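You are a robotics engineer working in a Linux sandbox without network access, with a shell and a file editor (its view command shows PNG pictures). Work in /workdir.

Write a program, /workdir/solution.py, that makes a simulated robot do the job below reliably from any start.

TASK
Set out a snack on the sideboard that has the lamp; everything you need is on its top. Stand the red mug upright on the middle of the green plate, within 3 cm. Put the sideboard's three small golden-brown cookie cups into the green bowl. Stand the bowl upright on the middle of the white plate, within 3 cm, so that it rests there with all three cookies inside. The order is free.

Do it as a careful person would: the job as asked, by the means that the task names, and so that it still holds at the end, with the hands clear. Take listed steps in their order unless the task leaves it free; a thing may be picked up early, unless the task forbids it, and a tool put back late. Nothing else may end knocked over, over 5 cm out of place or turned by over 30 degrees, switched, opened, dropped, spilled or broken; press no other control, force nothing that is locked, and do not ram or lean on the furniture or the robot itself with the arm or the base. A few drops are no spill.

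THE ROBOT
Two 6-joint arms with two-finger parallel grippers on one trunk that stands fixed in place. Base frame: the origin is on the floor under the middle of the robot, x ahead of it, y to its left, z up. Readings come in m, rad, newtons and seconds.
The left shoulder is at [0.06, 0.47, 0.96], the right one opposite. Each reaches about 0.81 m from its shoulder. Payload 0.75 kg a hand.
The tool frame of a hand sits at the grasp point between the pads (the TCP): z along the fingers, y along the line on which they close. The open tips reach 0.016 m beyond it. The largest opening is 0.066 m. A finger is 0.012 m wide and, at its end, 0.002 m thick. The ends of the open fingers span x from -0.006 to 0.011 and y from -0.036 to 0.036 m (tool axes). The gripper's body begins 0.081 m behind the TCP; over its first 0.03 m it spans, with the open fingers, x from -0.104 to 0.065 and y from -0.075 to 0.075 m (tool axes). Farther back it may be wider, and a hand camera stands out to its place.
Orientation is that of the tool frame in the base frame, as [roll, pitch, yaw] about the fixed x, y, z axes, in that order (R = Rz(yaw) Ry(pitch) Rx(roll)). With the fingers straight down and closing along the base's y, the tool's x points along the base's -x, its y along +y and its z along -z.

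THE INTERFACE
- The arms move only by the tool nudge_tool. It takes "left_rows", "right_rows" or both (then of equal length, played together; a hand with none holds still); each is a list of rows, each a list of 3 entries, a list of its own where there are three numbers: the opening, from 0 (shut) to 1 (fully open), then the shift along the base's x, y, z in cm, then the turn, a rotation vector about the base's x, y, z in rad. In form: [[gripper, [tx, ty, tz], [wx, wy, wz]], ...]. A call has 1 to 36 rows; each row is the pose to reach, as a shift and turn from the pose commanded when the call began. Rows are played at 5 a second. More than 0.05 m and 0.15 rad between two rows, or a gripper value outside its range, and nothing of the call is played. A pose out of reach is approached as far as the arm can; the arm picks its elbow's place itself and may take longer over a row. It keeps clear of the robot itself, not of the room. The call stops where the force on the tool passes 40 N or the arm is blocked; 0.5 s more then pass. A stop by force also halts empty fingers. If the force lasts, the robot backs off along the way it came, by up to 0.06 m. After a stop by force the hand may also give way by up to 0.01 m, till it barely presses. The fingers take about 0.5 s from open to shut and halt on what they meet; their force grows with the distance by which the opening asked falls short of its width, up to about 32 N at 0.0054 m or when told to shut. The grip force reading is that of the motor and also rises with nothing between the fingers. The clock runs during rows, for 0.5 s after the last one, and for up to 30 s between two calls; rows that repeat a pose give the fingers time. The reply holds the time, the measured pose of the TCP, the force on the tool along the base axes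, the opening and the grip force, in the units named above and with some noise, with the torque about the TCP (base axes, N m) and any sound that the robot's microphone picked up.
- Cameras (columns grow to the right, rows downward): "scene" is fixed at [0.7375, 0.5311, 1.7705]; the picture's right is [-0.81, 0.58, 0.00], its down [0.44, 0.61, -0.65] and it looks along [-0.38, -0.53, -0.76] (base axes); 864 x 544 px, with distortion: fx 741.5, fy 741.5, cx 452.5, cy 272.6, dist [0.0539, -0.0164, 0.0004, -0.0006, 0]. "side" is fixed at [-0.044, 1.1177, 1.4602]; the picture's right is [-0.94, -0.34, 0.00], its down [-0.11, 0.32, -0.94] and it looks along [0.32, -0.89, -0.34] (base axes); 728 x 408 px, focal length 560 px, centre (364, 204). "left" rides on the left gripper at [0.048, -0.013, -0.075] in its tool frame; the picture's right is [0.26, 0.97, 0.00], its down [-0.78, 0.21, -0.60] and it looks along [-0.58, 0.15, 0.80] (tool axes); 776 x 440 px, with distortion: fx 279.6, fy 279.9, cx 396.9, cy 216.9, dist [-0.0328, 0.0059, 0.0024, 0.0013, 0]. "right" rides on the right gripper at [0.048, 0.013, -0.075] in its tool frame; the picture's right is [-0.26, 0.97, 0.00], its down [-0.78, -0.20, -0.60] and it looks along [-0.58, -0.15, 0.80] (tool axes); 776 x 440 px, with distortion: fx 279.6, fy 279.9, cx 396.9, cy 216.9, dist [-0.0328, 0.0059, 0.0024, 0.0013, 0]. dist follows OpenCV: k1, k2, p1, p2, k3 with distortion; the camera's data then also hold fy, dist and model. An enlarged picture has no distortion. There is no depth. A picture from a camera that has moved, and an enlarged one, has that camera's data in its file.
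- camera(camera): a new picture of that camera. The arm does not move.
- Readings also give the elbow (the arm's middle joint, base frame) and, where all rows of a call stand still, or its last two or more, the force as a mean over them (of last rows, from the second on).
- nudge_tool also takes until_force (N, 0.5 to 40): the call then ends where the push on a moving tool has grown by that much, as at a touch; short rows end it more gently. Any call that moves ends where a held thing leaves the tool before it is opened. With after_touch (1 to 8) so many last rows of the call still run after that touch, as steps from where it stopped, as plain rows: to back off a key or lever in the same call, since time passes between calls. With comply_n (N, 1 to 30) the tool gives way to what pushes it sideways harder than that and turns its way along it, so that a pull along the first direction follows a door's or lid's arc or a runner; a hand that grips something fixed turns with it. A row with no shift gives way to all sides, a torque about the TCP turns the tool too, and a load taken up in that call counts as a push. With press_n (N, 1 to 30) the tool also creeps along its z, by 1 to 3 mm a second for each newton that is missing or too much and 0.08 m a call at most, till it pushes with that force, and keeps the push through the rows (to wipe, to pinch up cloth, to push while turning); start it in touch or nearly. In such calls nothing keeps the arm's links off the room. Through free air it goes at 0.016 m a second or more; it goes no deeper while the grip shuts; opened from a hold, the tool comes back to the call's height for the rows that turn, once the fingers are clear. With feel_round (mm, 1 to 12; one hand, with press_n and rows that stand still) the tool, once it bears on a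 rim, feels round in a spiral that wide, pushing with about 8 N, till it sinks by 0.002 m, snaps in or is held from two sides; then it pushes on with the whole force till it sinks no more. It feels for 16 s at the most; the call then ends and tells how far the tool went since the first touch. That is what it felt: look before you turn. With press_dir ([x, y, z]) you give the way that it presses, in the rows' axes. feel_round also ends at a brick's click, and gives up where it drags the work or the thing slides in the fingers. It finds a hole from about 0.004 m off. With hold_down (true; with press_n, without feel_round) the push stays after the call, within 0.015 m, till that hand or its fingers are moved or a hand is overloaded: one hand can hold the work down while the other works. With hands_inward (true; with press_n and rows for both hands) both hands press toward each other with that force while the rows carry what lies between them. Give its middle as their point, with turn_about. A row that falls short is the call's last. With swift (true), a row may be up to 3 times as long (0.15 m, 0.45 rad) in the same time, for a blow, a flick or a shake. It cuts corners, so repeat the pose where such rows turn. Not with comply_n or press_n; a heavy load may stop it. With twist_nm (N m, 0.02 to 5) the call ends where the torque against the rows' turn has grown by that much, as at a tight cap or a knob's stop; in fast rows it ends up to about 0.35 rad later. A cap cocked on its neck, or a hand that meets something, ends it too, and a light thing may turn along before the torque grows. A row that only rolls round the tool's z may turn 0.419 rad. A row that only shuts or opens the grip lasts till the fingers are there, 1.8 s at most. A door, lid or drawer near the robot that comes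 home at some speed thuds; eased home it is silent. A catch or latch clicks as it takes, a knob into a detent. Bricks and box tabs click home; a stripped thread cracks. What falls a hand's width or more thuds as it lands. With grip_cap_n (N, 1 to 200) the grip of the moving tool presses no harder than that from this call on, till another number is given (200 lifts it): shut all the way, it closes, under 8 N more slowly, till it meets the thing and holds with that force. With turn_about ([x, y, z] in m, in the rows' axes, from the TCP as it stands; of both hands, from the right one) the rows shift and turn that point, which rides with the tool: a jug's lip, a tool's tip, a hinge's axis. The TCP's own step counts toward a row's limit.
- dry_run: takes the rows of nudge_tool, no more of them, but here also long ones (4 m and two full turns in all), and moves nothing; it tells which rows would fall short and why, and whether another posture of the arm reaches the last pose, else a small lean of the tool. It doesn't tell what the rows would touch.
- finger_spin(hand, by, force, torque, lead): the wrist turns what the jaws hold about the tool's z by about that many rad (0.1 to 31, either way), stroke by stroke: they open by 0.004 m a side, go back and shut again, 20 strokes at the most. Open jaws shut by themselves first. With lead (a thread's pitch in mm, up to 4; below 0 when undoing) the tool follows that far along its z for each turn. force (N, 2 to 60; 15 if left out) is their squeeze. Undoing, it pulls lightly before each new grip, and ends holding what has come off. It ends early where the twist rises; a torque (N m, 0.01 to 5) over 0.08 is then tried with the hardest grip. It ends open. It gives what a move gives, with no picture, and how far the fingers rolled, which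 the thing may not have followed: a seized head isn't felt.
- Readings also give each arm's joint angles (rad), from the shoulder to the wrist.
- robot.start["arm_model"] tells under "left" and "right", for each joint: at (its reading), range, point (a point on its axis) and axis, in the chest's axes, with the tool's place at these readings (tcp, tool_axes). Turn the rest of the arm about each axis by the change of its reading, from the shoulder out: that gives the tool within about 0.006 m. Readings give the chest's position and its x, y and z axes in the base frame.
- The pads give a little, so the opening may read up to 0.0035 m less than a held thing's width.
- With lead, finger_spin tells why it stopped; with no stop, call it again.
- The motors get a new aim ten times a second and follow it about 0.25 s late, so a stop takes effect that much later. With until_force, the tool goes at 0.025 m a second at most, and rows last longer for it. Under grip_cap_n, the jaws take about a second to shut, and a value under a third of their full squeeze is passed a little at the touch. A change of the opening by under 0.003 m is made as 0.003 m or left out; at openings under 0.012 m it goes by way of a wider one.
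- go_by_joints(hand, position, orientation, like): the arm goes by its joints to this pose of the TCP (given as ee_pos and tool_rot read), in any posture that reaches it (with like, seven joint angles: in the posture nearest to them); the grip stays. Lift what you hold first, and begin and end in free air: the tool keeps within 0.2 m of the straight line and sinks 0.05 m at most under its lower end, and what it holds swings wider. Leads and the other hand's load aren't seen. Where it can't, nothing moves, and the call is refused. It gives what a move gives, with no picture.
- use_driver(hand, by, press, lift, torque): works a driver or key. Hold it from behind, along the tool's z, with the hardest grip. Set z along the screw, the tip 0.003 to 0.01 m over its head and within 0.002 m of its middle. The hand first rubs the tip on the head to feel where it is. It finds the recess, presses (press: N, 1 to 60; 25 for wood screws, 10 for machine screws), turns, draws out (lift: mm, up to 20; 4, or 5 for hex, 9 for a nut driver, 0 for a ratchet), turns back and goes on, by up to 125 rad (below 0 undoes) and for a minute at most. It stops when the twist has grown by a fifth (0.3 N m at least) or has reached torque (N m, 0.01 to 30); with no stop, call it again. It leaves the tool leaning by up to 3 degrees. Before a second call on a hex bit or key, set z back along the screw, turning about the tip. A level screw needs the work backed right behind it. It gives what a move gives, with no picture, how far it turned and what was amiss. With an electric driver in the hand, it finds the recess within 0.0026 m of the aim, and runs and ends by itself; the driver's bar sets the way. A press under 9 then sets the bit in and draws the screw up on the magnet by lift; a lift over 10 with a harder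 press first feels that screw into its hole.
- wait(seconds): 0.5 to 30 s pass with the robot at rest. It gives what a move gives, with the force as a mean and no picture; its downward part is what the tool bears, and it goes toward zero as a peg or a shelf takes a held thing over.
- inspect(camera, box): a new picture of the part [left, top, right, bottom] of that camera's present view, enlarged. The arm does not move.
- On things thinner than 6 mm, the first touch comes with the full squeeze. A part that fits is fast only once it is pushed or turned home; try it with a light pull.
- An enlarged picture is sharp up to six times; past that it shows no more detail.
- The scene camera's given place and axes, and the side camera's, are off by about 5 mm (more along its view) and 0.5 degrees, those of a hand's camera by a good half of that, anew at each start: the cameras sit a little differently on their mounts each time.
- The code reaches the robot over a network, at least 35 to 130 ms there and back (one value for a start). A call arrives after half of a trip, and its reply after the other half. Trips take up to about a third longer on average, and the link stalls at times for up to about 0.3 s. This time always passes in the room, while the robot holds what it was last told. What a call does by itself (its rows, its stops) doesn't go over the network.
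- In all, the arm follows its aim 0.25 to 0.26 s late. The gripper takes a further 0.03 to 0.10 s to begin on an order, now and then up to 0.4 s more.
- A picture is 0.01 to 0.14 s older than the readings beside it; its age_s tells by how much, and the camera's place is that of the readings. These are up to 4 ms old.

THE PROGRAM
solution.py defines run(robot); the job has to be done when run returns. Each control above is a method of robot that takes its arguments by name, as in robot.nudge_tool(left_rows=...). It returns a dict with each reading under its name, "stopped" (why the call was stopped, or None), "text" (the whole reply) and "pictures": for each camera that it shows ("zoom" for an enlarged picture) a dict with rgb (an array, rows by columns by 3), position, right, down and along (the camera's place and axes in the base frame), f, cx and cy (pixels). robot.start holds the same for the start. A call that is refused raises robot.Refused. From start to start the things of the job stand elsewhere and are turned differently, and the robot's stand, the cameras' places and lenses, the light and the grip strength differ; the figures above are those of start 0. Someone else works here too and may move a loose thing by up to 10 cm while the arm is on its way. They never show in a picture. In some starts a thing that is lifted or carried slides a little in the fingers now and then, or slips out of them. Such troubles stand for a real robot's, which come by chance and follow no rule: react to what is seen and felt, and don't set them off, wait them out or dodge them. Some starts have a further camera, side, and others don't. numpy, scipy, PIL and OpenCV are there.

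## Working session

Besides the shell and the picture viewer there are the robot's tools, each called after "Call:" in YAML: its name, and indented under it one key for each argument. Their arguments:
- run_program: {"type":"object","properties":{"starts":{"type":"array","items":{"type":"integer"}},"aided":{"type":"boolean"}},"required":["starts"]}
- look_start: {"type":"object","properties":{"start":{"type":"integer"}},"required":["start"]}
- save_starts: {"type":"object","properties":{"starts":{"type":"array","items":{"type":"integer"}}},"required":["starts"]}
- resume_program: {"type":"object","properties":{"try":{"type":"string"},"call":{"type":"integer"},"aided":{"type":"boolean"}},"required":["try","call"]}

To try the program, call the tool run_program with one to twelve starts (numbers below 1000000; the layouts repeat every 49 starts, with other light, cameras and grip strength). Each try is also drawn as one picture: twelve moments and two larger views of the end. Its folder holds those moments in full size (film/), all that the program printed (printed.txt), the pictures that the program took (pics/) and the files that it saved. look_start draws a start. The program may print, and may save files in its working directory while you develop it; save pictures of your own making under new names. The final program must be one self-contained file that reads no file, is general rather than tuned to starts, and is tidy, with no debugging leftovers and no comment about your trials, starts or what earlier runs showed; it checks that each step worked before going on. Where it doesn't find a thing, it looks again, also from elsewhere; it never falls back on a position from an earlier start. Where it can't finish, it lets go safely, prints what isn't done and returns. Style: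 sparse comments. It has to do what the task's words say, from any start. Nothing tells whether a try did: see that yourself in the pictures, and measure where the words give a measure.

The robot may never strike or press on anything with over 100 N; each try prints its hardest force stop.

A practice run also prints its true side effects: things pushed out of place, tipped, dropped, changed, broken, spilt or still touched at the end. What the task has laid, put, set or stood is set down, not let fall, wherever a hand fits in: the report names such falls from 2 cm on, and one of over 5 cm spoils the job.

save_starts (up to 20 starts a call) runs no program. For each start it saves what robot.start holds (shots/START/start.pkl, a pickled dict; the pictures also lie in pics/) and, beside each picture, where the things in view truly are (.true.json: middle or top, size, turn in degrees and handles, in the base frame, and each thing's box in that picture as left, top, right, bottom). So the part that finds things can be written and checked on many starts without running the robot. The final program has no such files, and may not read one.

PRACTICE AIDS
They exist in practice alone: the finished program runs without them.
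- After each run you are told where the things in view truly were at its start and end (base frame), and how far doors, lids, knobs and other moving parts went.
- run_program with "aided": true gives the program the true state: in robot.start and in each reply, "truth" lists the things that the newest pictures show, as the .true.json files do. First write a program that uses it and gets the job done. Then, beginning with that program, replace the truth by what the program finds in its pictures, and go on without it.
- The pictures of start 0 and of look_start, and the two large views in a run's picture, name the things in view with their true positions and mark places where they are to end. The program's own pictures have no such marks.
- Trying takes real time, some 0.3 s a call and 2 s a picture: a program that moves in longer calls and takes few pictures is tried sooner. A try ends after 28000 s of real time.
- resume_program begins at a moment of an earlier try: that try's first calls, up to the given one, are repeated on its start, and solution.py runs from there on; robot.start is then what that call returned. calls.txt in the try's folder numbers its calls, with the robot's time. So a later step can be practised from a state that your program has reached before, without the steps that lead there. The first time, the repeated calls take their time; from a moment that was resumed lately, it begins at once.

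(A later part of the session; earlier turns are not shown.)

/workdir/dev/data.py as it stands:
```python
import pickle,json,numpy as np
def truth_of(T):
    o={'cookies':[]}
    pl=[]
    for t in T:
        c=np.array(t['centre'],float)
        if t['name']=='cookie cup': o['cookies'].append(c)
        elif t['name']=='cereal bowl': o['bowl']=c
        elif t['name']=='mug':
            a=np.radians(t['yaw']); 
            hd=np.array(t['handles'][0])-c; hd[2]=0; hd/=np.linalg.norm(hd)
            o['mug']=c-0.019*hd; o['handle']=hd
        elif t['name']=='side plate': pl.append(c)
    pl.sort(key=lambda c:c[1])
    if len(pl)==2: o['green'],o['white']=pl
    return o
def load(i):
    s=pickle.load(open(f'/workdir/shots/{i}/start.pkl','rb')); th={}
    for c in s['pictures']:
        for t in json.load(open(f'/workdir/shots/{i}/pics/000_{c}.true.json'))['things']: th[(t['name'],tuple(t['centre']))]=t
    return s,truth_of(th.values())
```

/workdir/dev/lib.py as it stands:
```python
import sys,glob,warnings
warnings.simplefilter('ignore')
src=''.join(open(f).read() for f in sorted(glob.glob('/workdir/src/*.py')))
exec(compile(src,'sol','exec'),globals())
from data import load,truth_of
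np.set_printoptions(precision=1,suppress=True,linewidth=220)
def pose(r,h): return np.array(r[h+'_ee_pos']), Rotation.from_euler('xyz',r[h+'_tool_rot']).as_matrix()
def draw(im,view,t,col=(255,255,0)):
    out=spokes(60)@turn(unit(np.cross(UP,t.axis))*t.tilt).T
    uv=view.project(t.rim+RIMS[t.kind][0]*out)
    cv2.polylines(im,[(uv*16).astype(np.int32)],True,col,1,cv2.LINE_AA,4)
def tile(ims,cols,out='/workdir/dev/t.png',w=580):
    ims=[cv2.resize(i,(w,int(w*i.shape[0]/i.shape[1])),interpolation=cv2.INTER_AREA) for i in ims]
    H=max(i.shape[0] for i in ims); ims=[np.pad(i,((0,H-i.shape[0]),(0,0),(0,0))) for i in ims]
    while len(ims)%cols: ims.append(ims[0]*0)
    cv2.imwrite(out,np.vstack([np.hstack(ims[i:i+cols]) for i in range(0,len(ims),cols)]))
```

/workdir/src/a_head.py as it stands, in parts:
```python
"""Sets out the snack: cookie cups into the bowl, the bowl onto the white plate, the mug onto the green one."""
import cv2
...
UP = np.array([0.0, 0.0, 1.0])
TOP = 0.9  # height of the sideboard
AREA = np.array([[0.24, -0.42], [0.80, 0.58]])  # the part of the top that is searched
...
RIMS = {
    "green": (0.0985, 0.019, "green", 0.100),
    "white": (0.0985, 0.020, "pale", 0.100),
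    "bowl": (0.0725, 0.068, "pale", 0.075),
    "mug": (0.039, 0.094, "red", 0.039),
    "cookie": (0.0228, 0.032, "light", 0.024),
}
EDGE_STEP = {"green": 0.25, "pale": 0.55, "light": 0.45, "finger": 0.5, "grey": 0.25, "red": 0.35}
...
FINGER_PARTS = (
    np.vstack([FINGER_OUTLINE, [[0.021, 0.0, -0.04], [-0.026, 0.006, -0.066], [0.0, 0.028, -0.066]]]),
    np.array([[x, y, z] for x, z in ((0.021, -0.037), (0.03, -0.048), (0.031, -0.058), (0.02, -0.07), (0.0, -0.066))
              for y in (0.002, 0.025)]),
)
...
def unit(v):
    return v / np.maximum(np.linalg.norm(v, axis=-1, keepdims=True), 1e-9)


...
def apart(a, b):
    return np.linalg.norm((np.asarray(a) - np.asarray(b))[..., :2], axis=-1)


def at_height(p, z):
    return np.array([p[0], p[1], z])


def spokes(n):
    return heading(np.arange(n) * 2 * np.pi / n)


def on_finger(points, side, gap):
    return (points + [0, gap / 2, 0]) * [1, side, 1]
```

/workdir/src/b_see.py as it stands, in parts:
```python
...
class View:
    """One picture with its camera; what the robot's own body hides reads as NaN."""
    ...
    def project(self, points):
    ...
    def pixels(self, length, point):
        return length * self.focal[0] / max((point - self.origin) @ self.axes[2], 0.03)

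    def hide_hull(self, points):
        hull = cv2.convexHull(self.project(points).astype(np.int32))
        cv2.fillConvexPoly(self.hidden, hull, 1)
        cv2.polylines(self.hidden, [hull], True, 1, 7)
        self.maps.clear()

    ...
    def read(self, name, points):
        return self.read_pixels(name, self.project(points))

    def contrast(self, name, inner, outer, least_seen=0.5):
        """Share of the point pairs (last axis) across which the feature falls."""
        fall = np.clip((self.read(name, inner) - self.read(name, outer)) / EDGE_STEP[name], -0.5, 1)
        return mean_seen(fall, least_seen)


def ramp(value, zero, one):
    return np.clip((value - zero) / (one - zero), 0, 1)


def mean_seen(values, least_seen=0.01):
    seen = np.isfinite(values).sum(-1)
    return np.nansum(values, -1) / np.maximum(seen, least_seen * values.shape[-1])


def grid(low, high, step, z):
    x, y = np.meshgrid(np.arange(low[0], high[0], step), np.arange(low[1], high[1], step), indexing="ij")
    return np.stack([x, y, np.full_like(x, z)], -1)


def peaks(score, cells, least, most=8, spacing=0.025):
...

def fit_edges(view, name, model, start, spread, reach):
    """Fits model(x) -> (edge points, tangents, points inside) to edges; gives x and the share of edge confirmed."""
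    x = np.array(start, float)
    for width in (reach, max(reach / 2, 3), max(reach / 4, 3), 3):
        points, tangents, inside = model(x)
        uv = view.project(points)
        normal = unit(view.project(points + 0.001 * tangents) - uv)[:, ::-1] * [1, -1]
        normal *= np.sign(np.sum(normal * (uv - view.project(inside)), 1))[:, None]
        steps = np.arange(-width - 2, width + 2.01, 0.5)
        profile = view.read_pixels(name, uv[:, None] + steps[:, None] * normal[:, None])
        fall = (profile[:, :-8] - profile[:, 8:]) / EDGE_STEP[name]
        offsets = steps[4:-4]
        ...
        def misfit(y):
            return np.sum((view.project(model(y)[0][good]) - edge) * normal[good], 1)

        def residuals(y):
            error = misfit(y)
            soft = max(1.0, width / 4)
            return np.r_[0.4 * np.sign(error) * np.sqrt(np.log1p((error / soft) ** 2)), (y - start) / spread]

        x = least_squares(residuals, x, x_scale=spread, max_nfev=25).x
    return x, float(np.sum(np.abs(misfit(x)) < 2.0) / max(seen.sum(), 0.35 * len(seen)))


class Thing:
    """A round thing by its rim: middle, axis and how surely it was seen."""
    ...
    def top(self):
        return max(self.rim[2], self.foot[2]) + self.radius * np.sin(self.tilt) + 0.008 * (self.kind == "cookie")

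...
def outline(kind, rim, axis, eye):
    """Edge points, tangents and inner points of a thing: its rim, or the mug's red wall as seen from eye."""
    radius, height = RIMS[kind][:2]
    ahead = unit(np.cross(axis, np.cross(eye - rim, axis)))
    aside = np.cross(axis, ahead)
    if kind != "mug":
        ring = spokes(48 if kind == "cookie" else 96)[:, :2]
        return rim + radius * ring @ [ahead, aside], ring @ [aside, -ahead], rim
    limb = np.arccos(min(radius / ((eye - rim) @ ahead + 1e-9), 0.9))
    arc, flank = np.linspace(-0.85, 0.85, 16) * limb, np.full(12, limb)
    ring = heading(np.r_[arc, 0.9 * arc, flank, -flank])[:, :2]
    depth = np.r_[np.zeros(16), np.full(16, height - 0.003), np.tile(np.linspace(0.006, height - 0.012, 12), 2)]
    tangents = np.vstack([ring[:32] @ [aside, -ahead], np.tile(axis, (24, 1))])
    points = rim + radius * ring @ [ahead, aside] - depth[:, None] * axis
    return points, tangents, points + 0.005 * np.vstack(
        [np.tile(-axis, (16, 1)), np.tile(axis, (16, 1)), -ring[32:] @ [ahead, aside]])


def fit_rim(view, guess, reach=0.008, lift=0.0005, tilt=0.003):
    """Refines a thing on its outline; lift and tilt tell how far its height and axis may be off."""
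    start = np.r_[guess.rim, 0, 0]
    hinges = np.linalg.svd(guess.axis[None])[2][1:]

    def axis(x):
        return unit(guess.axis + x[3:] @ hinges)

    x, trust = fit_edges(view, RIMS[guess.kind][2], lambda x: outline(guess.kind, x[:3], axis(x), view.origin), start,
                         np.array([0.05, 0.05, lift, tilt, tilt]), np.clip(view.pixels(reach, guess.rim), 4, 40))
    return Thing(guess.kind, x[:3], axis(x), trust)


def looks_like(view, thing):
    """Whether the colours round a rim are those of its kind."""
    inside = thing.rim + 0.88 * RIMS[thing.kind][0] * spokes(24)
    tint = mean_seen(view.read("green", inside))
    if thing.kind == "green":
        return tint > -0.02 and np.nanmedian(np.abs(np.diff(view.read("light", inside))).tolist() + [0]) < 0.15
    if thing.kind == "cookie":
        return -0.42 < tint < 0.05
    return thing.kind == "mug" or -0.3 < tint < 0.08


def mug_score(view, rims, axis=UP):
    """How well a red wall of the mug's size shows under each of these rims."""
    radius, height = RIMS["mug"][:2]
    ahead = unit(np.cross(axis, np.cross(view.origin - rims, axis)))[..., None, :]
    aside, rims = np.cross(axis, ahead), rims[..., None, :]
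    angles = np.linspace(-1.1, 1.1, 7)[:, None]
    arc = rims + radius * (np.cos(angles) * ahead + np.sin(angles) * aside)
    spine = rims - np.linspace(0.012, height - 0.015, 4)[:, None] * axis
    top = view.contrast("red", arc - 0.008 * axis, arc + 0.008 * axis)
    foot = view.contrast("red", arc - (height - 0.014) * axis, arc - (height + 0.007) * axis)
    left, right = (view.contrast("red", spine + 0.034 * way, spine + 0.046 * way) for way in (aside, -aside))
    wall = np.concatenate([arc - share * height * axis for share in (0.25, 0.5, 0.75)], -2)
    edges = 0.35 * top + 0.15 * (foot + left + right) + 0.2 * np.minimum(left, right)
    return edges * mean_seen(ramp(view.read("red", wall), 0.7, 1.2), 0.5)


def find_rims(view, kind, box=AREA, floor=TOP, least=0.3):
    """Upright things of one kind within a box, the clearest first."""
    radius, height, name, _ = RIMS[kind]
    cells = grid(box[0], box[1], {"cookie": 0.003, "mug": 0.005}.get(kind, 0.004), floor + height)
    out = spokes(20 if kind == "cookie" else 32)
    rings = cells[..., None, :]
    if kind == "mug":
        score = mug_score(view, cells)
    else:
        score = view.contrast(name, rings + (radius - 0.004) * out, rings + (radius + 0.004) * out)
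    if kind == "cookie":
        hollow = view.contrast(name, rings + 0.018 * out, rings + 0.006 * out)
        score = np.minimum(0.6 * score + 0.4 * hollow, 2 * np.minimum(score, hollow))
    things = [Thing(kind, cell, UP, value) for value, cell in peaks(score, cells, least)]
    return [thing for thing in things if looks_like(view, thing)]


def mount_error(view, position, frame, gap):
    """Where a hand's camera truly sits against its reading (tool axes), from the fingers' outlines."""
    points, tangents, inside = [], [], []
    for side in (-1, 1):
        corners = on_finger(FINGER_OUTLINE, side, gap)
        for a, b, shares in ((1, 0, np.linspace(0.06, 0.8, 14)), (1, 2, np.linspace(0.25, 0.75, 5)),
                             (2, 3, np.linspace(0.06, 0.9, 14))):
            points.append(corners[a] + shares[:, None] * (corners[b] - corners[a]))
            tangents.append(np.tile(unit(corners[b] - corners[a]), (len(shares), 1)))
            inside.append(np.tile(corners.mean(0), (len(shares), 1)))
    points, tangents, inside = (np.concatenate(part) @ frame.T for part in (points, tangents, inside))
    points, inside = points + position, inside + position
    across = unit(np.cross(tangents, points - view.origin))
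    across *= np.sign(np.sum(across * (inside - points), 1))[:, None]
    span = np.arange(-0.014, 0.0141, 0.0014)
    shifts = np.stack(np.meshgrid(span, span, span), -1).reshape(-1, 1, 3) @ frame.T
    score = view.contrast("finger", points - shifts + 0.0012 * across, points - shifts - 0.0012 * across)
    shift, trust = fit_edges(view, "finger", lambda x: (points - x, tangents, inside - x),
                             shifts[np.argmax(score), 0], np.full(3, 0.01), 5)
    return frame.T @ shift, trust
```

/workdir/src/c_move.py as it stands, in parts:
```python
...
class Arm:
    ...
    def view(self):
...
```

```bash
cd /workdir/dev; cat >> lib.py <<'E'
import pickle,json,os
def shots(run):
    """yields dicts: n, cam, pic, info (hand view), truth (list), last reading"""
    d=glob.glob(f'/workdir/runs/{run}*')[0] if not str(run).startswith('/') else run
    L=pickle.load(open(d+'/log.pkl','rb')); files=[f for f in sorted(glob.glob(d+'/pics/*.png'),key=lambda f:int(os.path.basename(f).split('_')[0])) if not os.path.basename(f).startswith('000')]
    k=0; last=None; out=[]
    for j,(n,name,kw,r) in enumerate(L):
        if name=='nudge_tool': last=r
        if name in('camera','inspect'):
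            f=files[k]; k+=1
            info=L[j+1][3] if j+1<len(L) and L[j+1][1]=='view' else None
            out.append(dict(n=n,cam=kw['camera'],file=f,info=info,truth=r.get('truth'),last=last,run=os.path.basename(d)))
    return out
def picture(s):
    p=json.load(open(s['file'][:-4]+'.json')); p['rgb']=cv2.imread(s['file'])[:,:,::-1]; return p
def view_of(s):
    p=picture(s); i=s['info']
    if i is None: return View(p)
    v=View(p,i['R']@i['mount'])
    for side in (-1,1):
        for part in FINGER_PARTS: v.hide_hull(i['p']+on_finger(part,side,i['gap'])@i['R'].T)
    return v
def bgr(s,txt=''):
    im=cv2.imread(s['file']); cv2.putText(im,f"{s['run'][:3]}:{s['n']} {txt}",(5,25),0,0.8,(0,255,255),2); return im
def true_things(s,name):
    return [t for t in s['truth'] if t['name']==name]
E
cat ../runs/007_start1/pics/008_left.json | head -c 600; cat > t1.py <<'E'
from lib import *
S=shots('007'); ims=[]
for s in S:
    if s['n'] in (6,12,30,32,42,71,66,100,102,107,108,124): ims.append(bgr(s))
tile(ims,4,w=480)
E
python3 t1.py
```

```text
{"position": [0.5119, 0.2049, 1.0636], "right": [0.8736, -0.4844, 0.0476], "down": [-0.3017, -0.4622, 0.8338], "along": [-0.3819, -0.7428, -0.5499], "f": 279.6, "cx": 396.9, "cy": 216.9, "fy": 279.9, "dist": [-0.0328, 0.0059, 0.0024, 0.0013, 0], "model": "radial", "age_s": 0.029}
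```

View /workdir/dev/t.png

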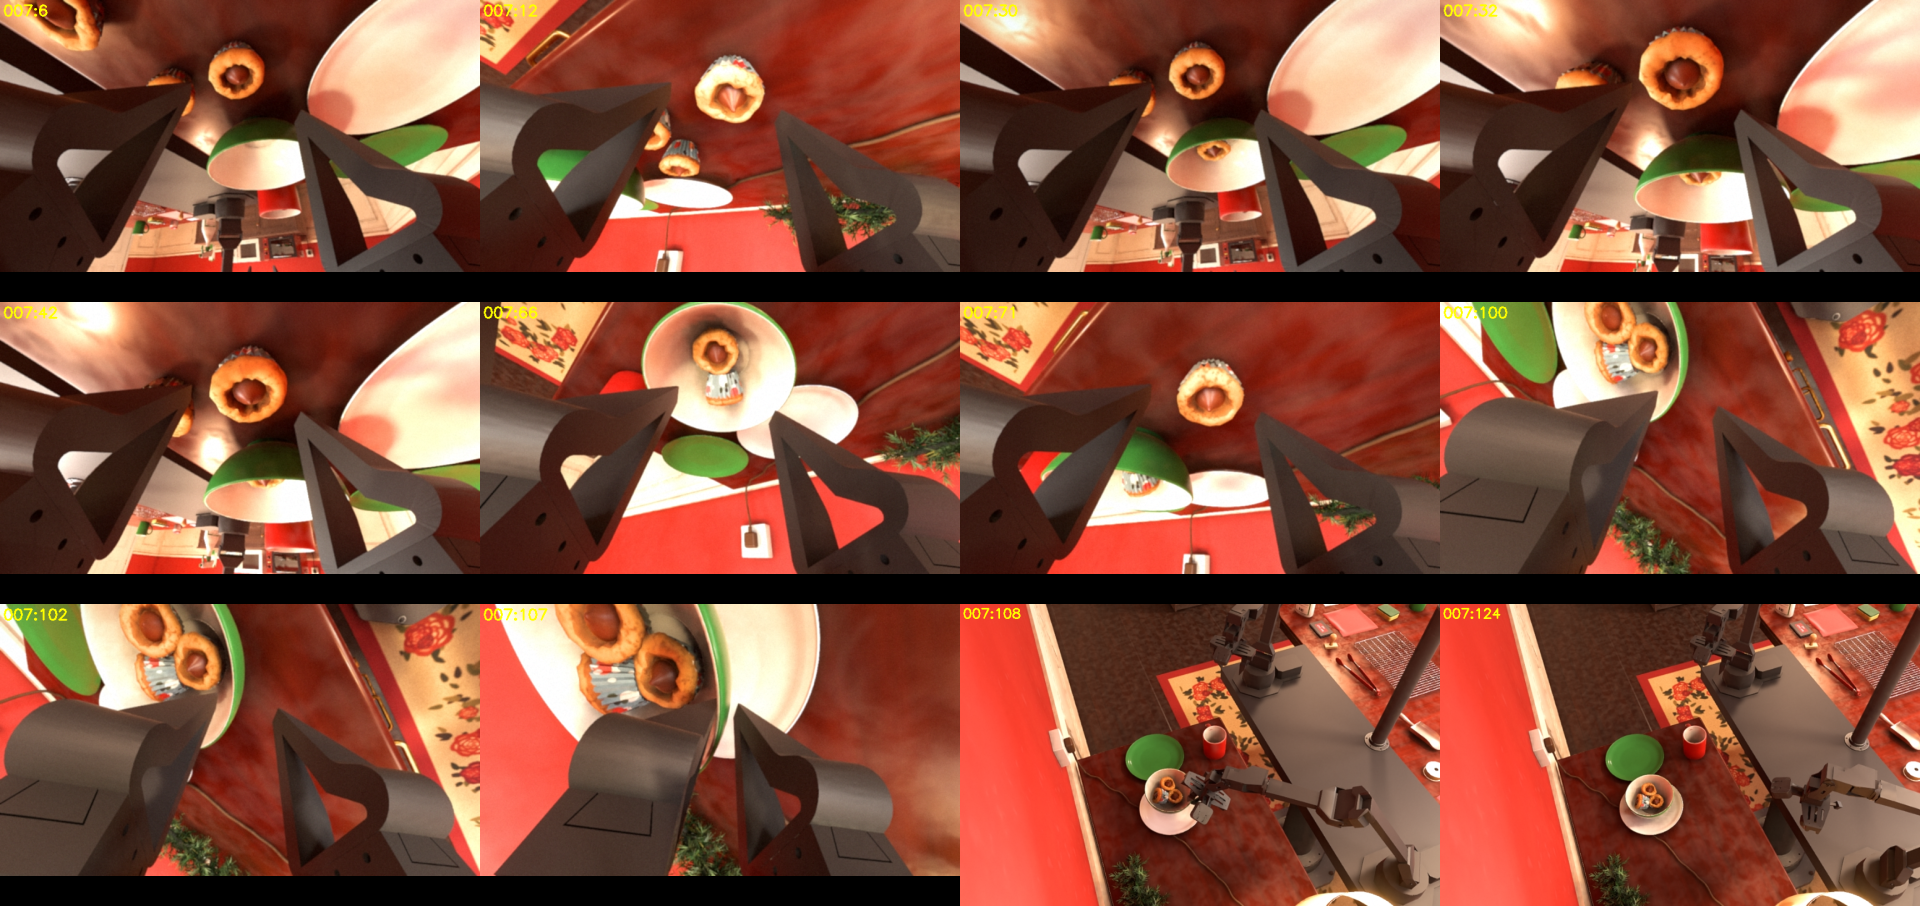

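```bash
cd /workdir/dev; cat > t2.py <<'E'
from lib import *
S=shots('007'); ims=[]
for s in S:
    if s['n'] not in (6,10,12,30,32,34,40,42,48,50,52,69,71,77,79): continue
    v=view_of(s); i=s['info']; c=min((np.array(t['centre']) for t in true_things(s,'cookie cup')),key=lambda c:apart(c,i['p']))
    F=find_rims(v,'cookie',np.array([c[:2]-0.04,c[:2]+0.04]),least=0.1)
    im=cv2.imread(s['file']); u=v.project(c).astype(int)
    for f in F[:1]: draw(im,v,f)
    im=np.pad(im,((100,100),(100,100),(0,0)))[u[1]+20:u[1]+200,u[0]+10:u[0]+190].copy()
    cv2.putText(im,f"{F[0].trust:.2f} {(F[0].rim-c)[:2]*1000}" if F else 'none',(3,14),0,0.45,(0,255,255),1); ims.append(im)
tile(ims,6,w=270)
E
python3 t2.py
```

```text
(no output)
```

View /workdir/dev/t.png

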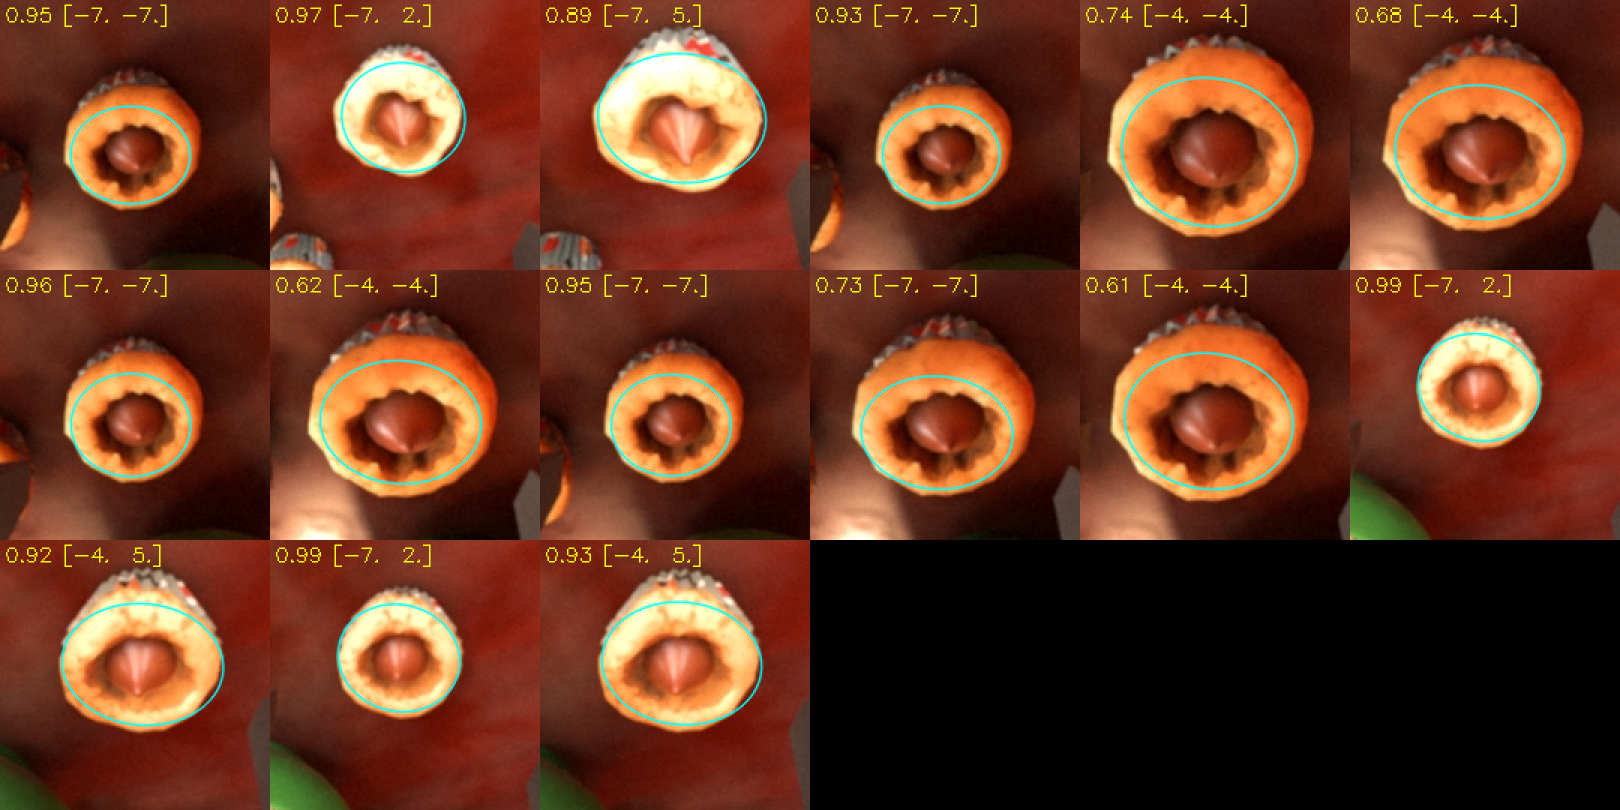

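```bash
cd /workdir; python3 - <<'E'
s=open('src/b_see.py').read()
s=s.replace('def fit_edges(view, name, model, start, spread, reach):','def fit_edges(view, name, model, start, spread, reach, slack=2.0):')
s=s.replace('for width in (reach, max(reach / 2, 3), max(reach / 4, 3), 3):','for width in np.maximum([reach, reach / 2, reach / 4, 0], 1.5 * slack):')
s=s.replace('soft = max(1.0, width / 4)','soft = max(slack / 2, width / 4)')
s=s.replace('np.abs(misfit(x)) < 2.0)','np.abs(misfit(x)) < slack)')
s=s.replace('''    radius, height = RIMS[kind][:2]
    ahead = unit(np.cross(axis, np.cross(eye - rim, axis)))
    aside = np.cross(axis, ahead)
    if kind != "mug":
        ring = spokes(48 if kind == "cookie" else 96)[:, :2]
''','''    radius, height = RIMS[kind][:2]
    ahead = unit(np.cross(axis, np.cross(eye - rim, axis)))
    aside = np.cross(axis, ahead)
    if kind == "cookie":
        ahead = np.cross(aside, unit(eye - rim))
    if kind != "mug":
        ring = spokes(48 if kind == "cookie" else 96)[:, :2]
''')
s=s.replace('''np.clip(view.pixels(reach, guess.rim), 4, 40))
''','''np.clip(view.pixels(reach, guess.rim), 4, 40),
                         max(2.0, view.pixels(0.003 if guess.kind == "cookie" else 0.001, guess.rim)))
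''')
a=s.index('def looks_like'); b=s.index('def mug_score')
s=s[:a]+'''def facing(view, middles, count):
    """Unit rings that face the camera."""
    ray = unit(view.origin - middles)[..., None, :]
    aside = unit(np.cross(UP, ray))
    ring = spokes(count)
    return ring[:, :1] * aside + ring[:, 1:2] * np.cross(ray, aside)


def looks_like(view, thing):
    """Whether the colours of a thing are those of its kind."""
    if thing.kind == "mug":
        return True
    if thing.kind == "cookie":
        face = thing.rim + np.concatenate([size * facing(view, thing.rim, 24) for size in (0.006, 0.012, 0.018)])
        return mean_seen(view.read("gold", face)) > 0.15 and np.nanstd(view.read("light", face)) > 0.1
    edge = outline(thing.kind, thing.rim, thing.axis, view.origin)[0] - thing.rim
    inside = thing.rim + 0.88 * edge
    tint = mean_seen(view.read("green", inside))
    if thing.kind == "green":
        return tint > -0.02 and np.nanmedian(np.abs(np.diff(view.read("light", inside[::4]))).tolist() + [0]) < 0.15
    if thing.kind == "bowl":
        lip = view.read("green", thing.rim + np.linspace(1, 1.1, 6)[:, None, None] * edge).max(0)
        if mean_seen(ramp(lip - tint, 0.03, 0.08)) < 0.2:
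            return False
    return -0.3 < tint < 0.08


'''+s[b:]
a=s.index('def find_rims'); b=s.index('def mount_error')
s=s[:a]+'''def find_rims(view, kind, box=AREA, floor=TOP, least=0.3):
    """Upright things of one kind within a box, the clearest first."""
    radius, height, name, _ = RIMS[kind]
    cells = grid(box[0], box[1], 0.005 if kind == "mug" else 0.004, floor + height)
    middles = cells[..., None, :]
    if kind == "mug":
        score = mug_score(view, cells)
    elif kind == "cookie":
        out = facing(view, cells, 20)
        score = view.contrast(name, middles + 0.018 * out, middles + 0.031 * out)
    else:
        out = spokes(32)
        beyond = [view.read(name, middles + (radius + more) * out) for more in (0.004, 0.002, 0.0)[:3 if kind == "bowl" else 1]]
        fall = view.read(name, middles + (radius - 0.004) * out) - np.min(beyond, 0)
        score = mean_seen(np.clip(fall / EDGE_STEP[name], -0.5, 1), 0.5)
    return [Thing(kind, cell, UP, value) for value, cell in peaks(score, cells, least)]


'''+s[b:]
s=s.replace("+ 0.008 * (self.kind == \"cookie\")","+ 0.018 * (self.kind == \"cookie\")")
open('src/b_see.py','w').write(s)
s=open('src/a_head.py').read()
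s=s.replace('"cookie": (0.0228, 0.032, "light", 0.024)','"cookie": (0.0245, 0.024, "light", 0.024)')
open('src/a_head.py','w').write(s)
E
cd dev; sed -i 's/    uv=view.project(t.rim+RIMS\[t.kind\]\[0\]\*out)/    uv=view.project(outline(t.kind,t.rim,t.axis,view.origin)[0])/' lib.py
cat > t2.py <<'E'
from lib import *
S=shots('007'); ims=[]
for s in S:
    if s['n'] not in (6,10,12,30,32,34,40,42,48,50,52,69,71,77,79): continue
    v=view_of(s); i=s['info']; c=min((np.array(t['centre']) for t in true_things(s,'cookie cup')),key=lambda c:apart(c,i['p']))
    F=find_rims(v,'cookie',np.array([c[:2]-0.04,c[:2]+0.04]),least=0.1); f=fit_rim(v,F[0],lift=0.004)
    im=cv2.imread(s['file']); u=v.project(c).astype(int)
    draw(im,v,f)
    im=np.pad(im,((100,100),(100,100),(0,0)))[u[1]+20:u[1]+200,u[0]+10:u[0]+190].copy()
    cv2.putText(im,f"{F[0].trust:.2f} {f.trust:.2f} {looks_like(v,f)*1} {np.round((f.rim-at_height(c,0.924))*1000)}" if F else 'none',(3,14),0,0.36,(0,255,255),1); ims.append(im)
tile(ims,8,w=230)
for s in S:
    if s['cam']=='scene':
        v=view_of(s); print(s['n'],[(round(f.trust,2),round((g:=fit_rim(v,f)).trust,2),looks_like(v,g)*1,(g.rim[:2]*1000).round()) for f in find_rims(v,'bowl')[:3]])
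E
python3 t2.py; cat > t_scene.py <<'E'
from lib import *
import sys
K=sys.argv[1:]; R={k:([],[]) for k in K}
for i in range(40):
    s,T=load(i); v=View(s['pictures']['scene'])
    for k in K:
        tr=T['cookies'] if k=='cookie' else [T[k]]; got=0
        for f in find_rims(v,k,least=0.3):
            g=fit_rim(v,f); ok=min(apart(g.rim,c) for c in tr)<(0.032 if k=='cookie' else 0.035); ll=looks_like(v,g)
            if ok and ll and got<len(tr): R[k][0].append((round(f.trust*g.trust,2),round(f.trust,2),round(g.trust,2),i)); got+=1
            elif ll and not ok: R[k][1].append((round(f.trust*g.trust,2),round(f.trust,2),round(g.trust,2),i,*(g.rim[:2]*100).astype(int).tolist()))
        if got<len(tr): print('missed',k,i,got)
for k in K: print(k,'true',sorted(R[k][0])[:8],'\n  false',sorted(R[k][1])[::-1][:12])
E
python3 t_scene.py cookie bowl mug white green
```

```text
3 [(0.94, 1.0, np.int64(1), array([429.,   3.])), (0.48, 0.6, 0, array([254., 547.])), (0.37, 0.28, 0, array([636.,  31.]))]
37 [(0.96, 0.67, np.int64(1), array([428.,   6.])), (0.48, 0.6, 0, array([255., 547.])), (0.44, 0.54, np.int64(1), array([329., 522.]))]
45 [(0.96, 0.73, np.int64(1), array([428.,   6.])), (0.48, 0.6, 0, array([254., 547.])), (0.37, 0.27, 0, array([635.,  30.]))]
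74 [(0.93, 0.77, np.int64(1), array([428.,   6.])), (0.48, 0.6, 0, array([254., 547.])), (0.44, 0.57, np.int64(1), array([330., 522.]))]
97 [(0.82, 0.71, np.int64(1), array([425.,   2.])), (0.48, 0.6, 0, array([255., 547.])), (0.37, 0.27, 0, array([635.,  30.]))]
108 [(0.48, 0.6, 0, array([254., 547.])), (0.49, 0.59, np.int64(1), array([603., -20.])), (0.45, 0.44, np.int64(1), array([629.,  70.]))]
124 [(0.48, 0.6, 0, array([254., 547.])), (0.48, 0.65, np.int64(1), array([609.,   5.])), (0.44, 0.46, np.int64(1), array([598.,  72.]))]
missed cookie 2 1
missed cookie 5 1
missed cookie 8 2
missed cookie 12 2
missed cookie 15 2
missed cookie 17 1
missed cookie 18 1
missed cookie 20 2
missed cookie 22 2
missed cookie 23 1
missed cookie 25 0
missed cookie 26 1
missed cookie 31 1
missed cookie 32 1
missed cookie 35 2
missed cookie 36 0
missed cookie 39 2
cookie true [(0.32, 0.66, 0.48, 22), (0.35, 0.65, 0.54, 2), (0.35, 0.68, 0.52, 39), (0.4, 0.62, 0.65, 12), (0.4, 0.72, 0.56, 18), (0.43, 0.61, 0.71, 12), (0.43, 0.72, 0.6, 23), (0.44, 0.65, 0.69, 15)] 
  false [(0.88, 0.99, 0.9, 24, 32, -29), (0.7, 0.84, 0.83, 27, 24, 31), (0.69, 0.87, 0.79, 33, 37, -28), (0.68, 0.86, 0.79, 6, 38, -23), (0.66, 0.88, 0.75, 10, 32, -23), (0.66, 0.86, 0.77, 3, 28, -25), (0.65, 0.82, 0.79, 21, 45, -13), (0.63, 0.82, 0.77, 2, 29, -32), (0.62, 0.78, 0.79, 26, 23, 47), (0.6, 0.83, 0.73, 19, 33, -31), (0.58, 0.71, 0.81, 26, 26, 23), (0.57, 0.86, 0.67, 33, 29, -24)]
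bowl true [(0.29, 0.49, 0.59, 12), (0.39, 0.68, 0.57, 4), (0.4, 0.52, 0.77, 36), (0.47, 0.82, 0.57, 19), (0.5, 0.8, 0.62, 9), (0.51, 0.73, 0.7, 33), (0.58, 0.67, 0.88, 2), (0.58, 0.88, 0.66, 21)] 
  false [(0.3, 0.53, 0.56, 0, 36, -19), (0.26, 0.45, 0.57, 24, 73, 39), (0.26, 0.43, 0.6, 1, 32, 52), (0.26, 0.39, 0.66, 20, 74, 42), (0.25, 0.43, 0.59, 28, 78, 30), (0.24, 0.52, 0.46, 6, 79, 40), (0.24, 0.39, 0.62, 20, 24, 41), (0.23, 0.48, 0.47, 28, 78, 25), (0.23, 0.44, 0.52, 11, 69, 36), (0.23, 0.43, 0.52, 35, 34, 17), (0.23, 0.42, 0.54, 32, 25, 54), (0.23, 0.41, 0.56, 38, 66, 56)]
mug true [(0.27, 0.38, 0.71, 21), (0.37, 0.55, 0.68, 13), (0.39, 0.52, 0.75, 4), (0.39, 0.57, 0.68, 27), (0.44, 0.55, 0.8, 36), (0.46, 0.61, 0.75, 0), (0.49, 0.62, 0.79, 16), (0.49, 0.69, 0.71, 1)] 
  false [(0.34, 0.58, 0.59, 4, 52, -7), (0.32, 0.57, 0.55, 13, 45, -4), (0.28, 0.49, 0.57, 30, 73, -13), (0.27, 0.53, 0.52, 10, 74, -14), (0.27, 0.5, 0.54, 19, 76, -18), (0.25, 0.44, 0.57, 25, 41, -25), (0.25, 0.39, 0.64, 21, 74, -4), (0.24, 0.51, 0.46, 34, 34, -13), (0.23, 0.42, 0.55, 12, 33, -11), (0.23, 0.4, 0.57, 24, 37, -16), (0.22, 0.37, 0.59, 28, 72, -13), (0.21, 0.46, 0.46, 6, 78, -6)]
white true [(0.18, 0.42, 0.43, 11), (0.39, 0.61, 0.64, 4), (0.42, 0.69, 0.6, 12), (0.46, 0.88, 0.52, 19), (0.54, 0.87, 0.61, 21), (0.57, 0.86, 0.67, 18), (0.6, 0.77, 0.77, 38), (0.6, 0.99, 0.6, 9)] 
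  false [(0.32, 0.5, 0.63, 6, 32, 50), (0.28, 0.49, 0.58, 37, 35, -31), (0.28, 0.46, 0.61, 33, 34, -7), (0.28, 0.41, 0.68, 1, 24, 56), (0.26, 0.41, 0.64, 20, 26, 48), (0.23, 0.47, 0.5, 11, 43, 3), (0.23, 0.44, 0.53, 12, 33, 9), (0.23, 0.39, 0.58, 31, 35, 10), (0.22, 0.43, 0.5, 6, 78, -29), (0.21, 0.4, 0.52, 5, 34, 10), (0.21, 0.37, 0.56, 4, 41, 5), (0.2, 0.41, 0.5, 24, 32, -2)]
green true [(0.33, 0.63, 0.52, 19), (0.39, 0.74, 0.53, 12), (0.43, 0.66, 0.65, 4), (0.44, 0.67, 0.66, 11), (0.58, 0.84, 0.69, 9), (0.61, 0.98, 0.62, 18), (0.66, 0.85, 0.77, 35), (0.69, 0.9, 0.77, 33)] 
  false [(0.24, 0.4, 0.6, 6, 33, 50)]
```

View /workdir/dev/t.png

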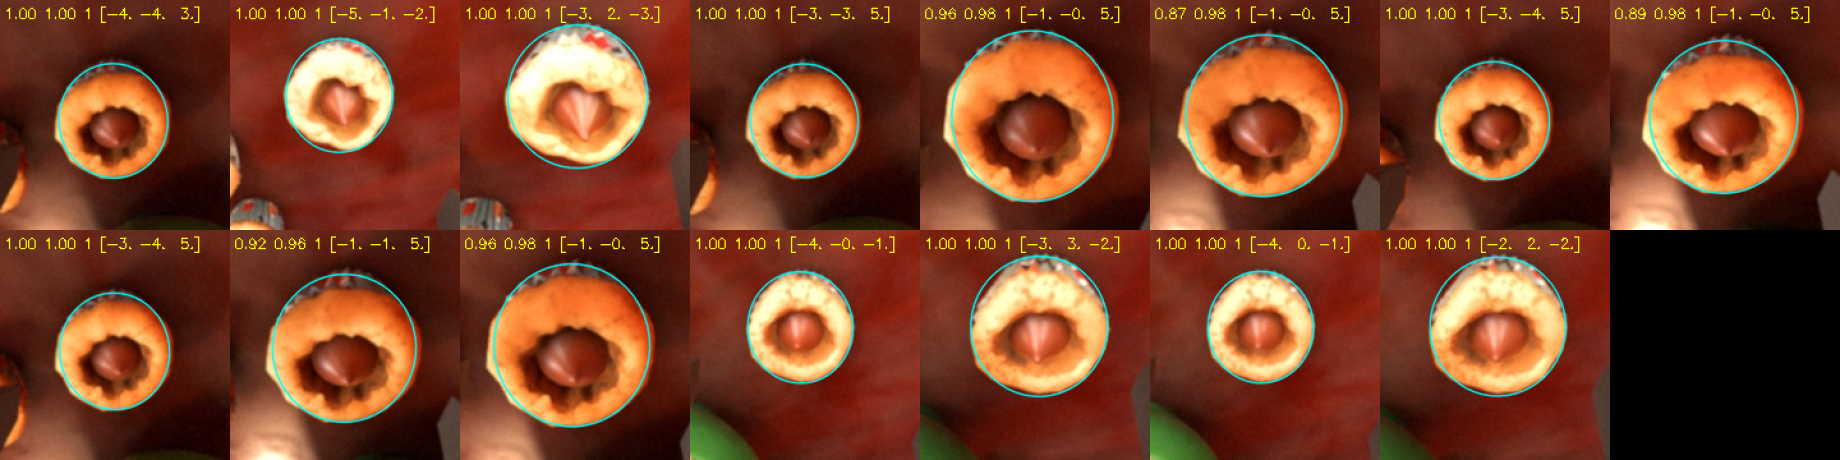

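```bash
cd /workdir/dev; cat > t3.py <<'E'
from lib import *
ims=[]
def crop(s,v,m,txt):
    u=v.project(m); w=v.pixels(0.05,m); k=130/(2*w); im=s['pictures']['scene']['rgb'][:,:,::-1]
    c=cv2.warpAffine(im,np.array([[k,0,65-k*u[0]],[0,k,65-k*u[1]]]),(130,130),flags=cv2.INTER_CUBIC); cv2.putText(c,txt,(3,12),0,0.4,(0,255,255),1); ims.append(c)
for i in (2,5,17,18,23,25,26,31,32,36,4,13):
    s,T=load(i); v=View(s['pictures']['scene']); b=fit_rim(v,find_rims(v,'bowl')[0]); off=at_height(b.rim-T['bowl'],0)
    for c in T['cookies']: crop(s,v,c+off,str(i))
for i,x,y in ((24,32,-29),(27,24,31),(33,37,-28),(6,38,-23),(10,32,-23),(3,28,-25),(21,45,-13),(2,29,-32),(26,23,47),(19,33,-31),(26,26,23),(33,29,-24)):
    s,T=load(i); v=View(s['pictures']['scene']); crop(s,v,np.array([x/100+.005,y/100+.005*np.sign(y),0.924]),f'F{i}')
tile(ims,12,w=130)
E
python3 t3.py
```

```text
(no output)
```

View /workdir/dev/t.png

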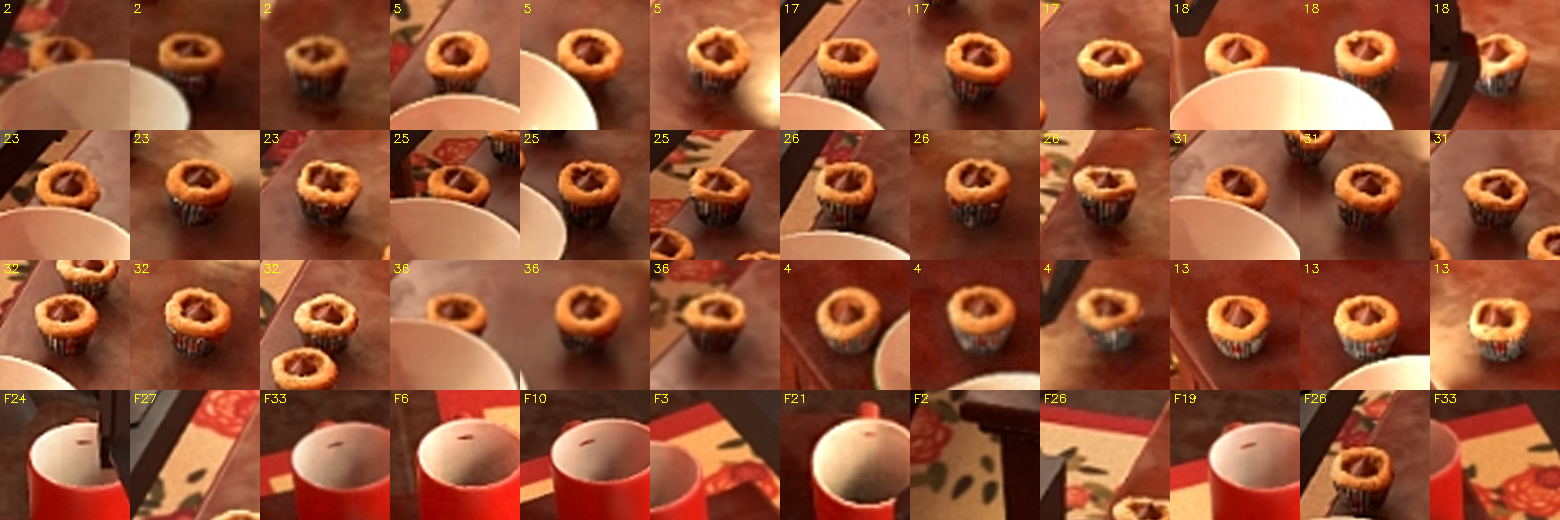

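```bash
cd /workdir/dev; cat > t4.py <<'E'
from lib import *
S=shots('007'); ims=[]
P=[]
for s in S:
    if s['n'] in (17,27,57,66,96,100) : P.append((view_of(s),cv2.imread(s['file']),np.array(true_things(s,'cereal bowl')[0]['centre'])))
L=pickle.load(open('/workdir/runs/005_start0/log.pkl','rb'))
for tag,r in L:
    if tag=='cam out': p=r['pictures']['left']; P.append((View(p),p['rgb'][:,:,::-1].copy(),np.array([0.394,0.005,0])))
    if tag=='zoom end': p=r['pictures']['zoom']; P.append((View(p),p['rgb'][:,:,::-1].copy(),np.array([0.609,0.023,0])))
for v,im,c in P:
    b=fit_rim(v,Thing('bowl',at_height(c,0.968)),reach=0.015,lift=0.01,tilt=0.04)
    cells=grid([-0.07,-0.07],[0.07,0.07],0.001,-0.026)+b.rim; uv=v.project(cells).astype(np.float32)
    top=cv2.remap(im,uv,None,cv2.INTER_LINEAR)
    pale=v.read('pale',cells); light=v.read('light',cells); gold=v.read('gold',cells)
    tex=cv2.GaussianBlur(np.abs(np.nan_to_num(pale-cv2.GaussianBlur(pale,(0,0),2.5))),(0,0),2.5)
    g=lambda a: cv2.cvtColor(np.clip(np.nan_to_num(a)*255,0,255).astype(np.uint8),cv2.COLOR_GRAY2BGR)
    ims.append(np.vstack([top,g(gold),g(tex*12),g((light-pale)*2)]))
tile(ims,len(ims),w=170)
E
python3 t4.py
```

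```text
(no output)
```

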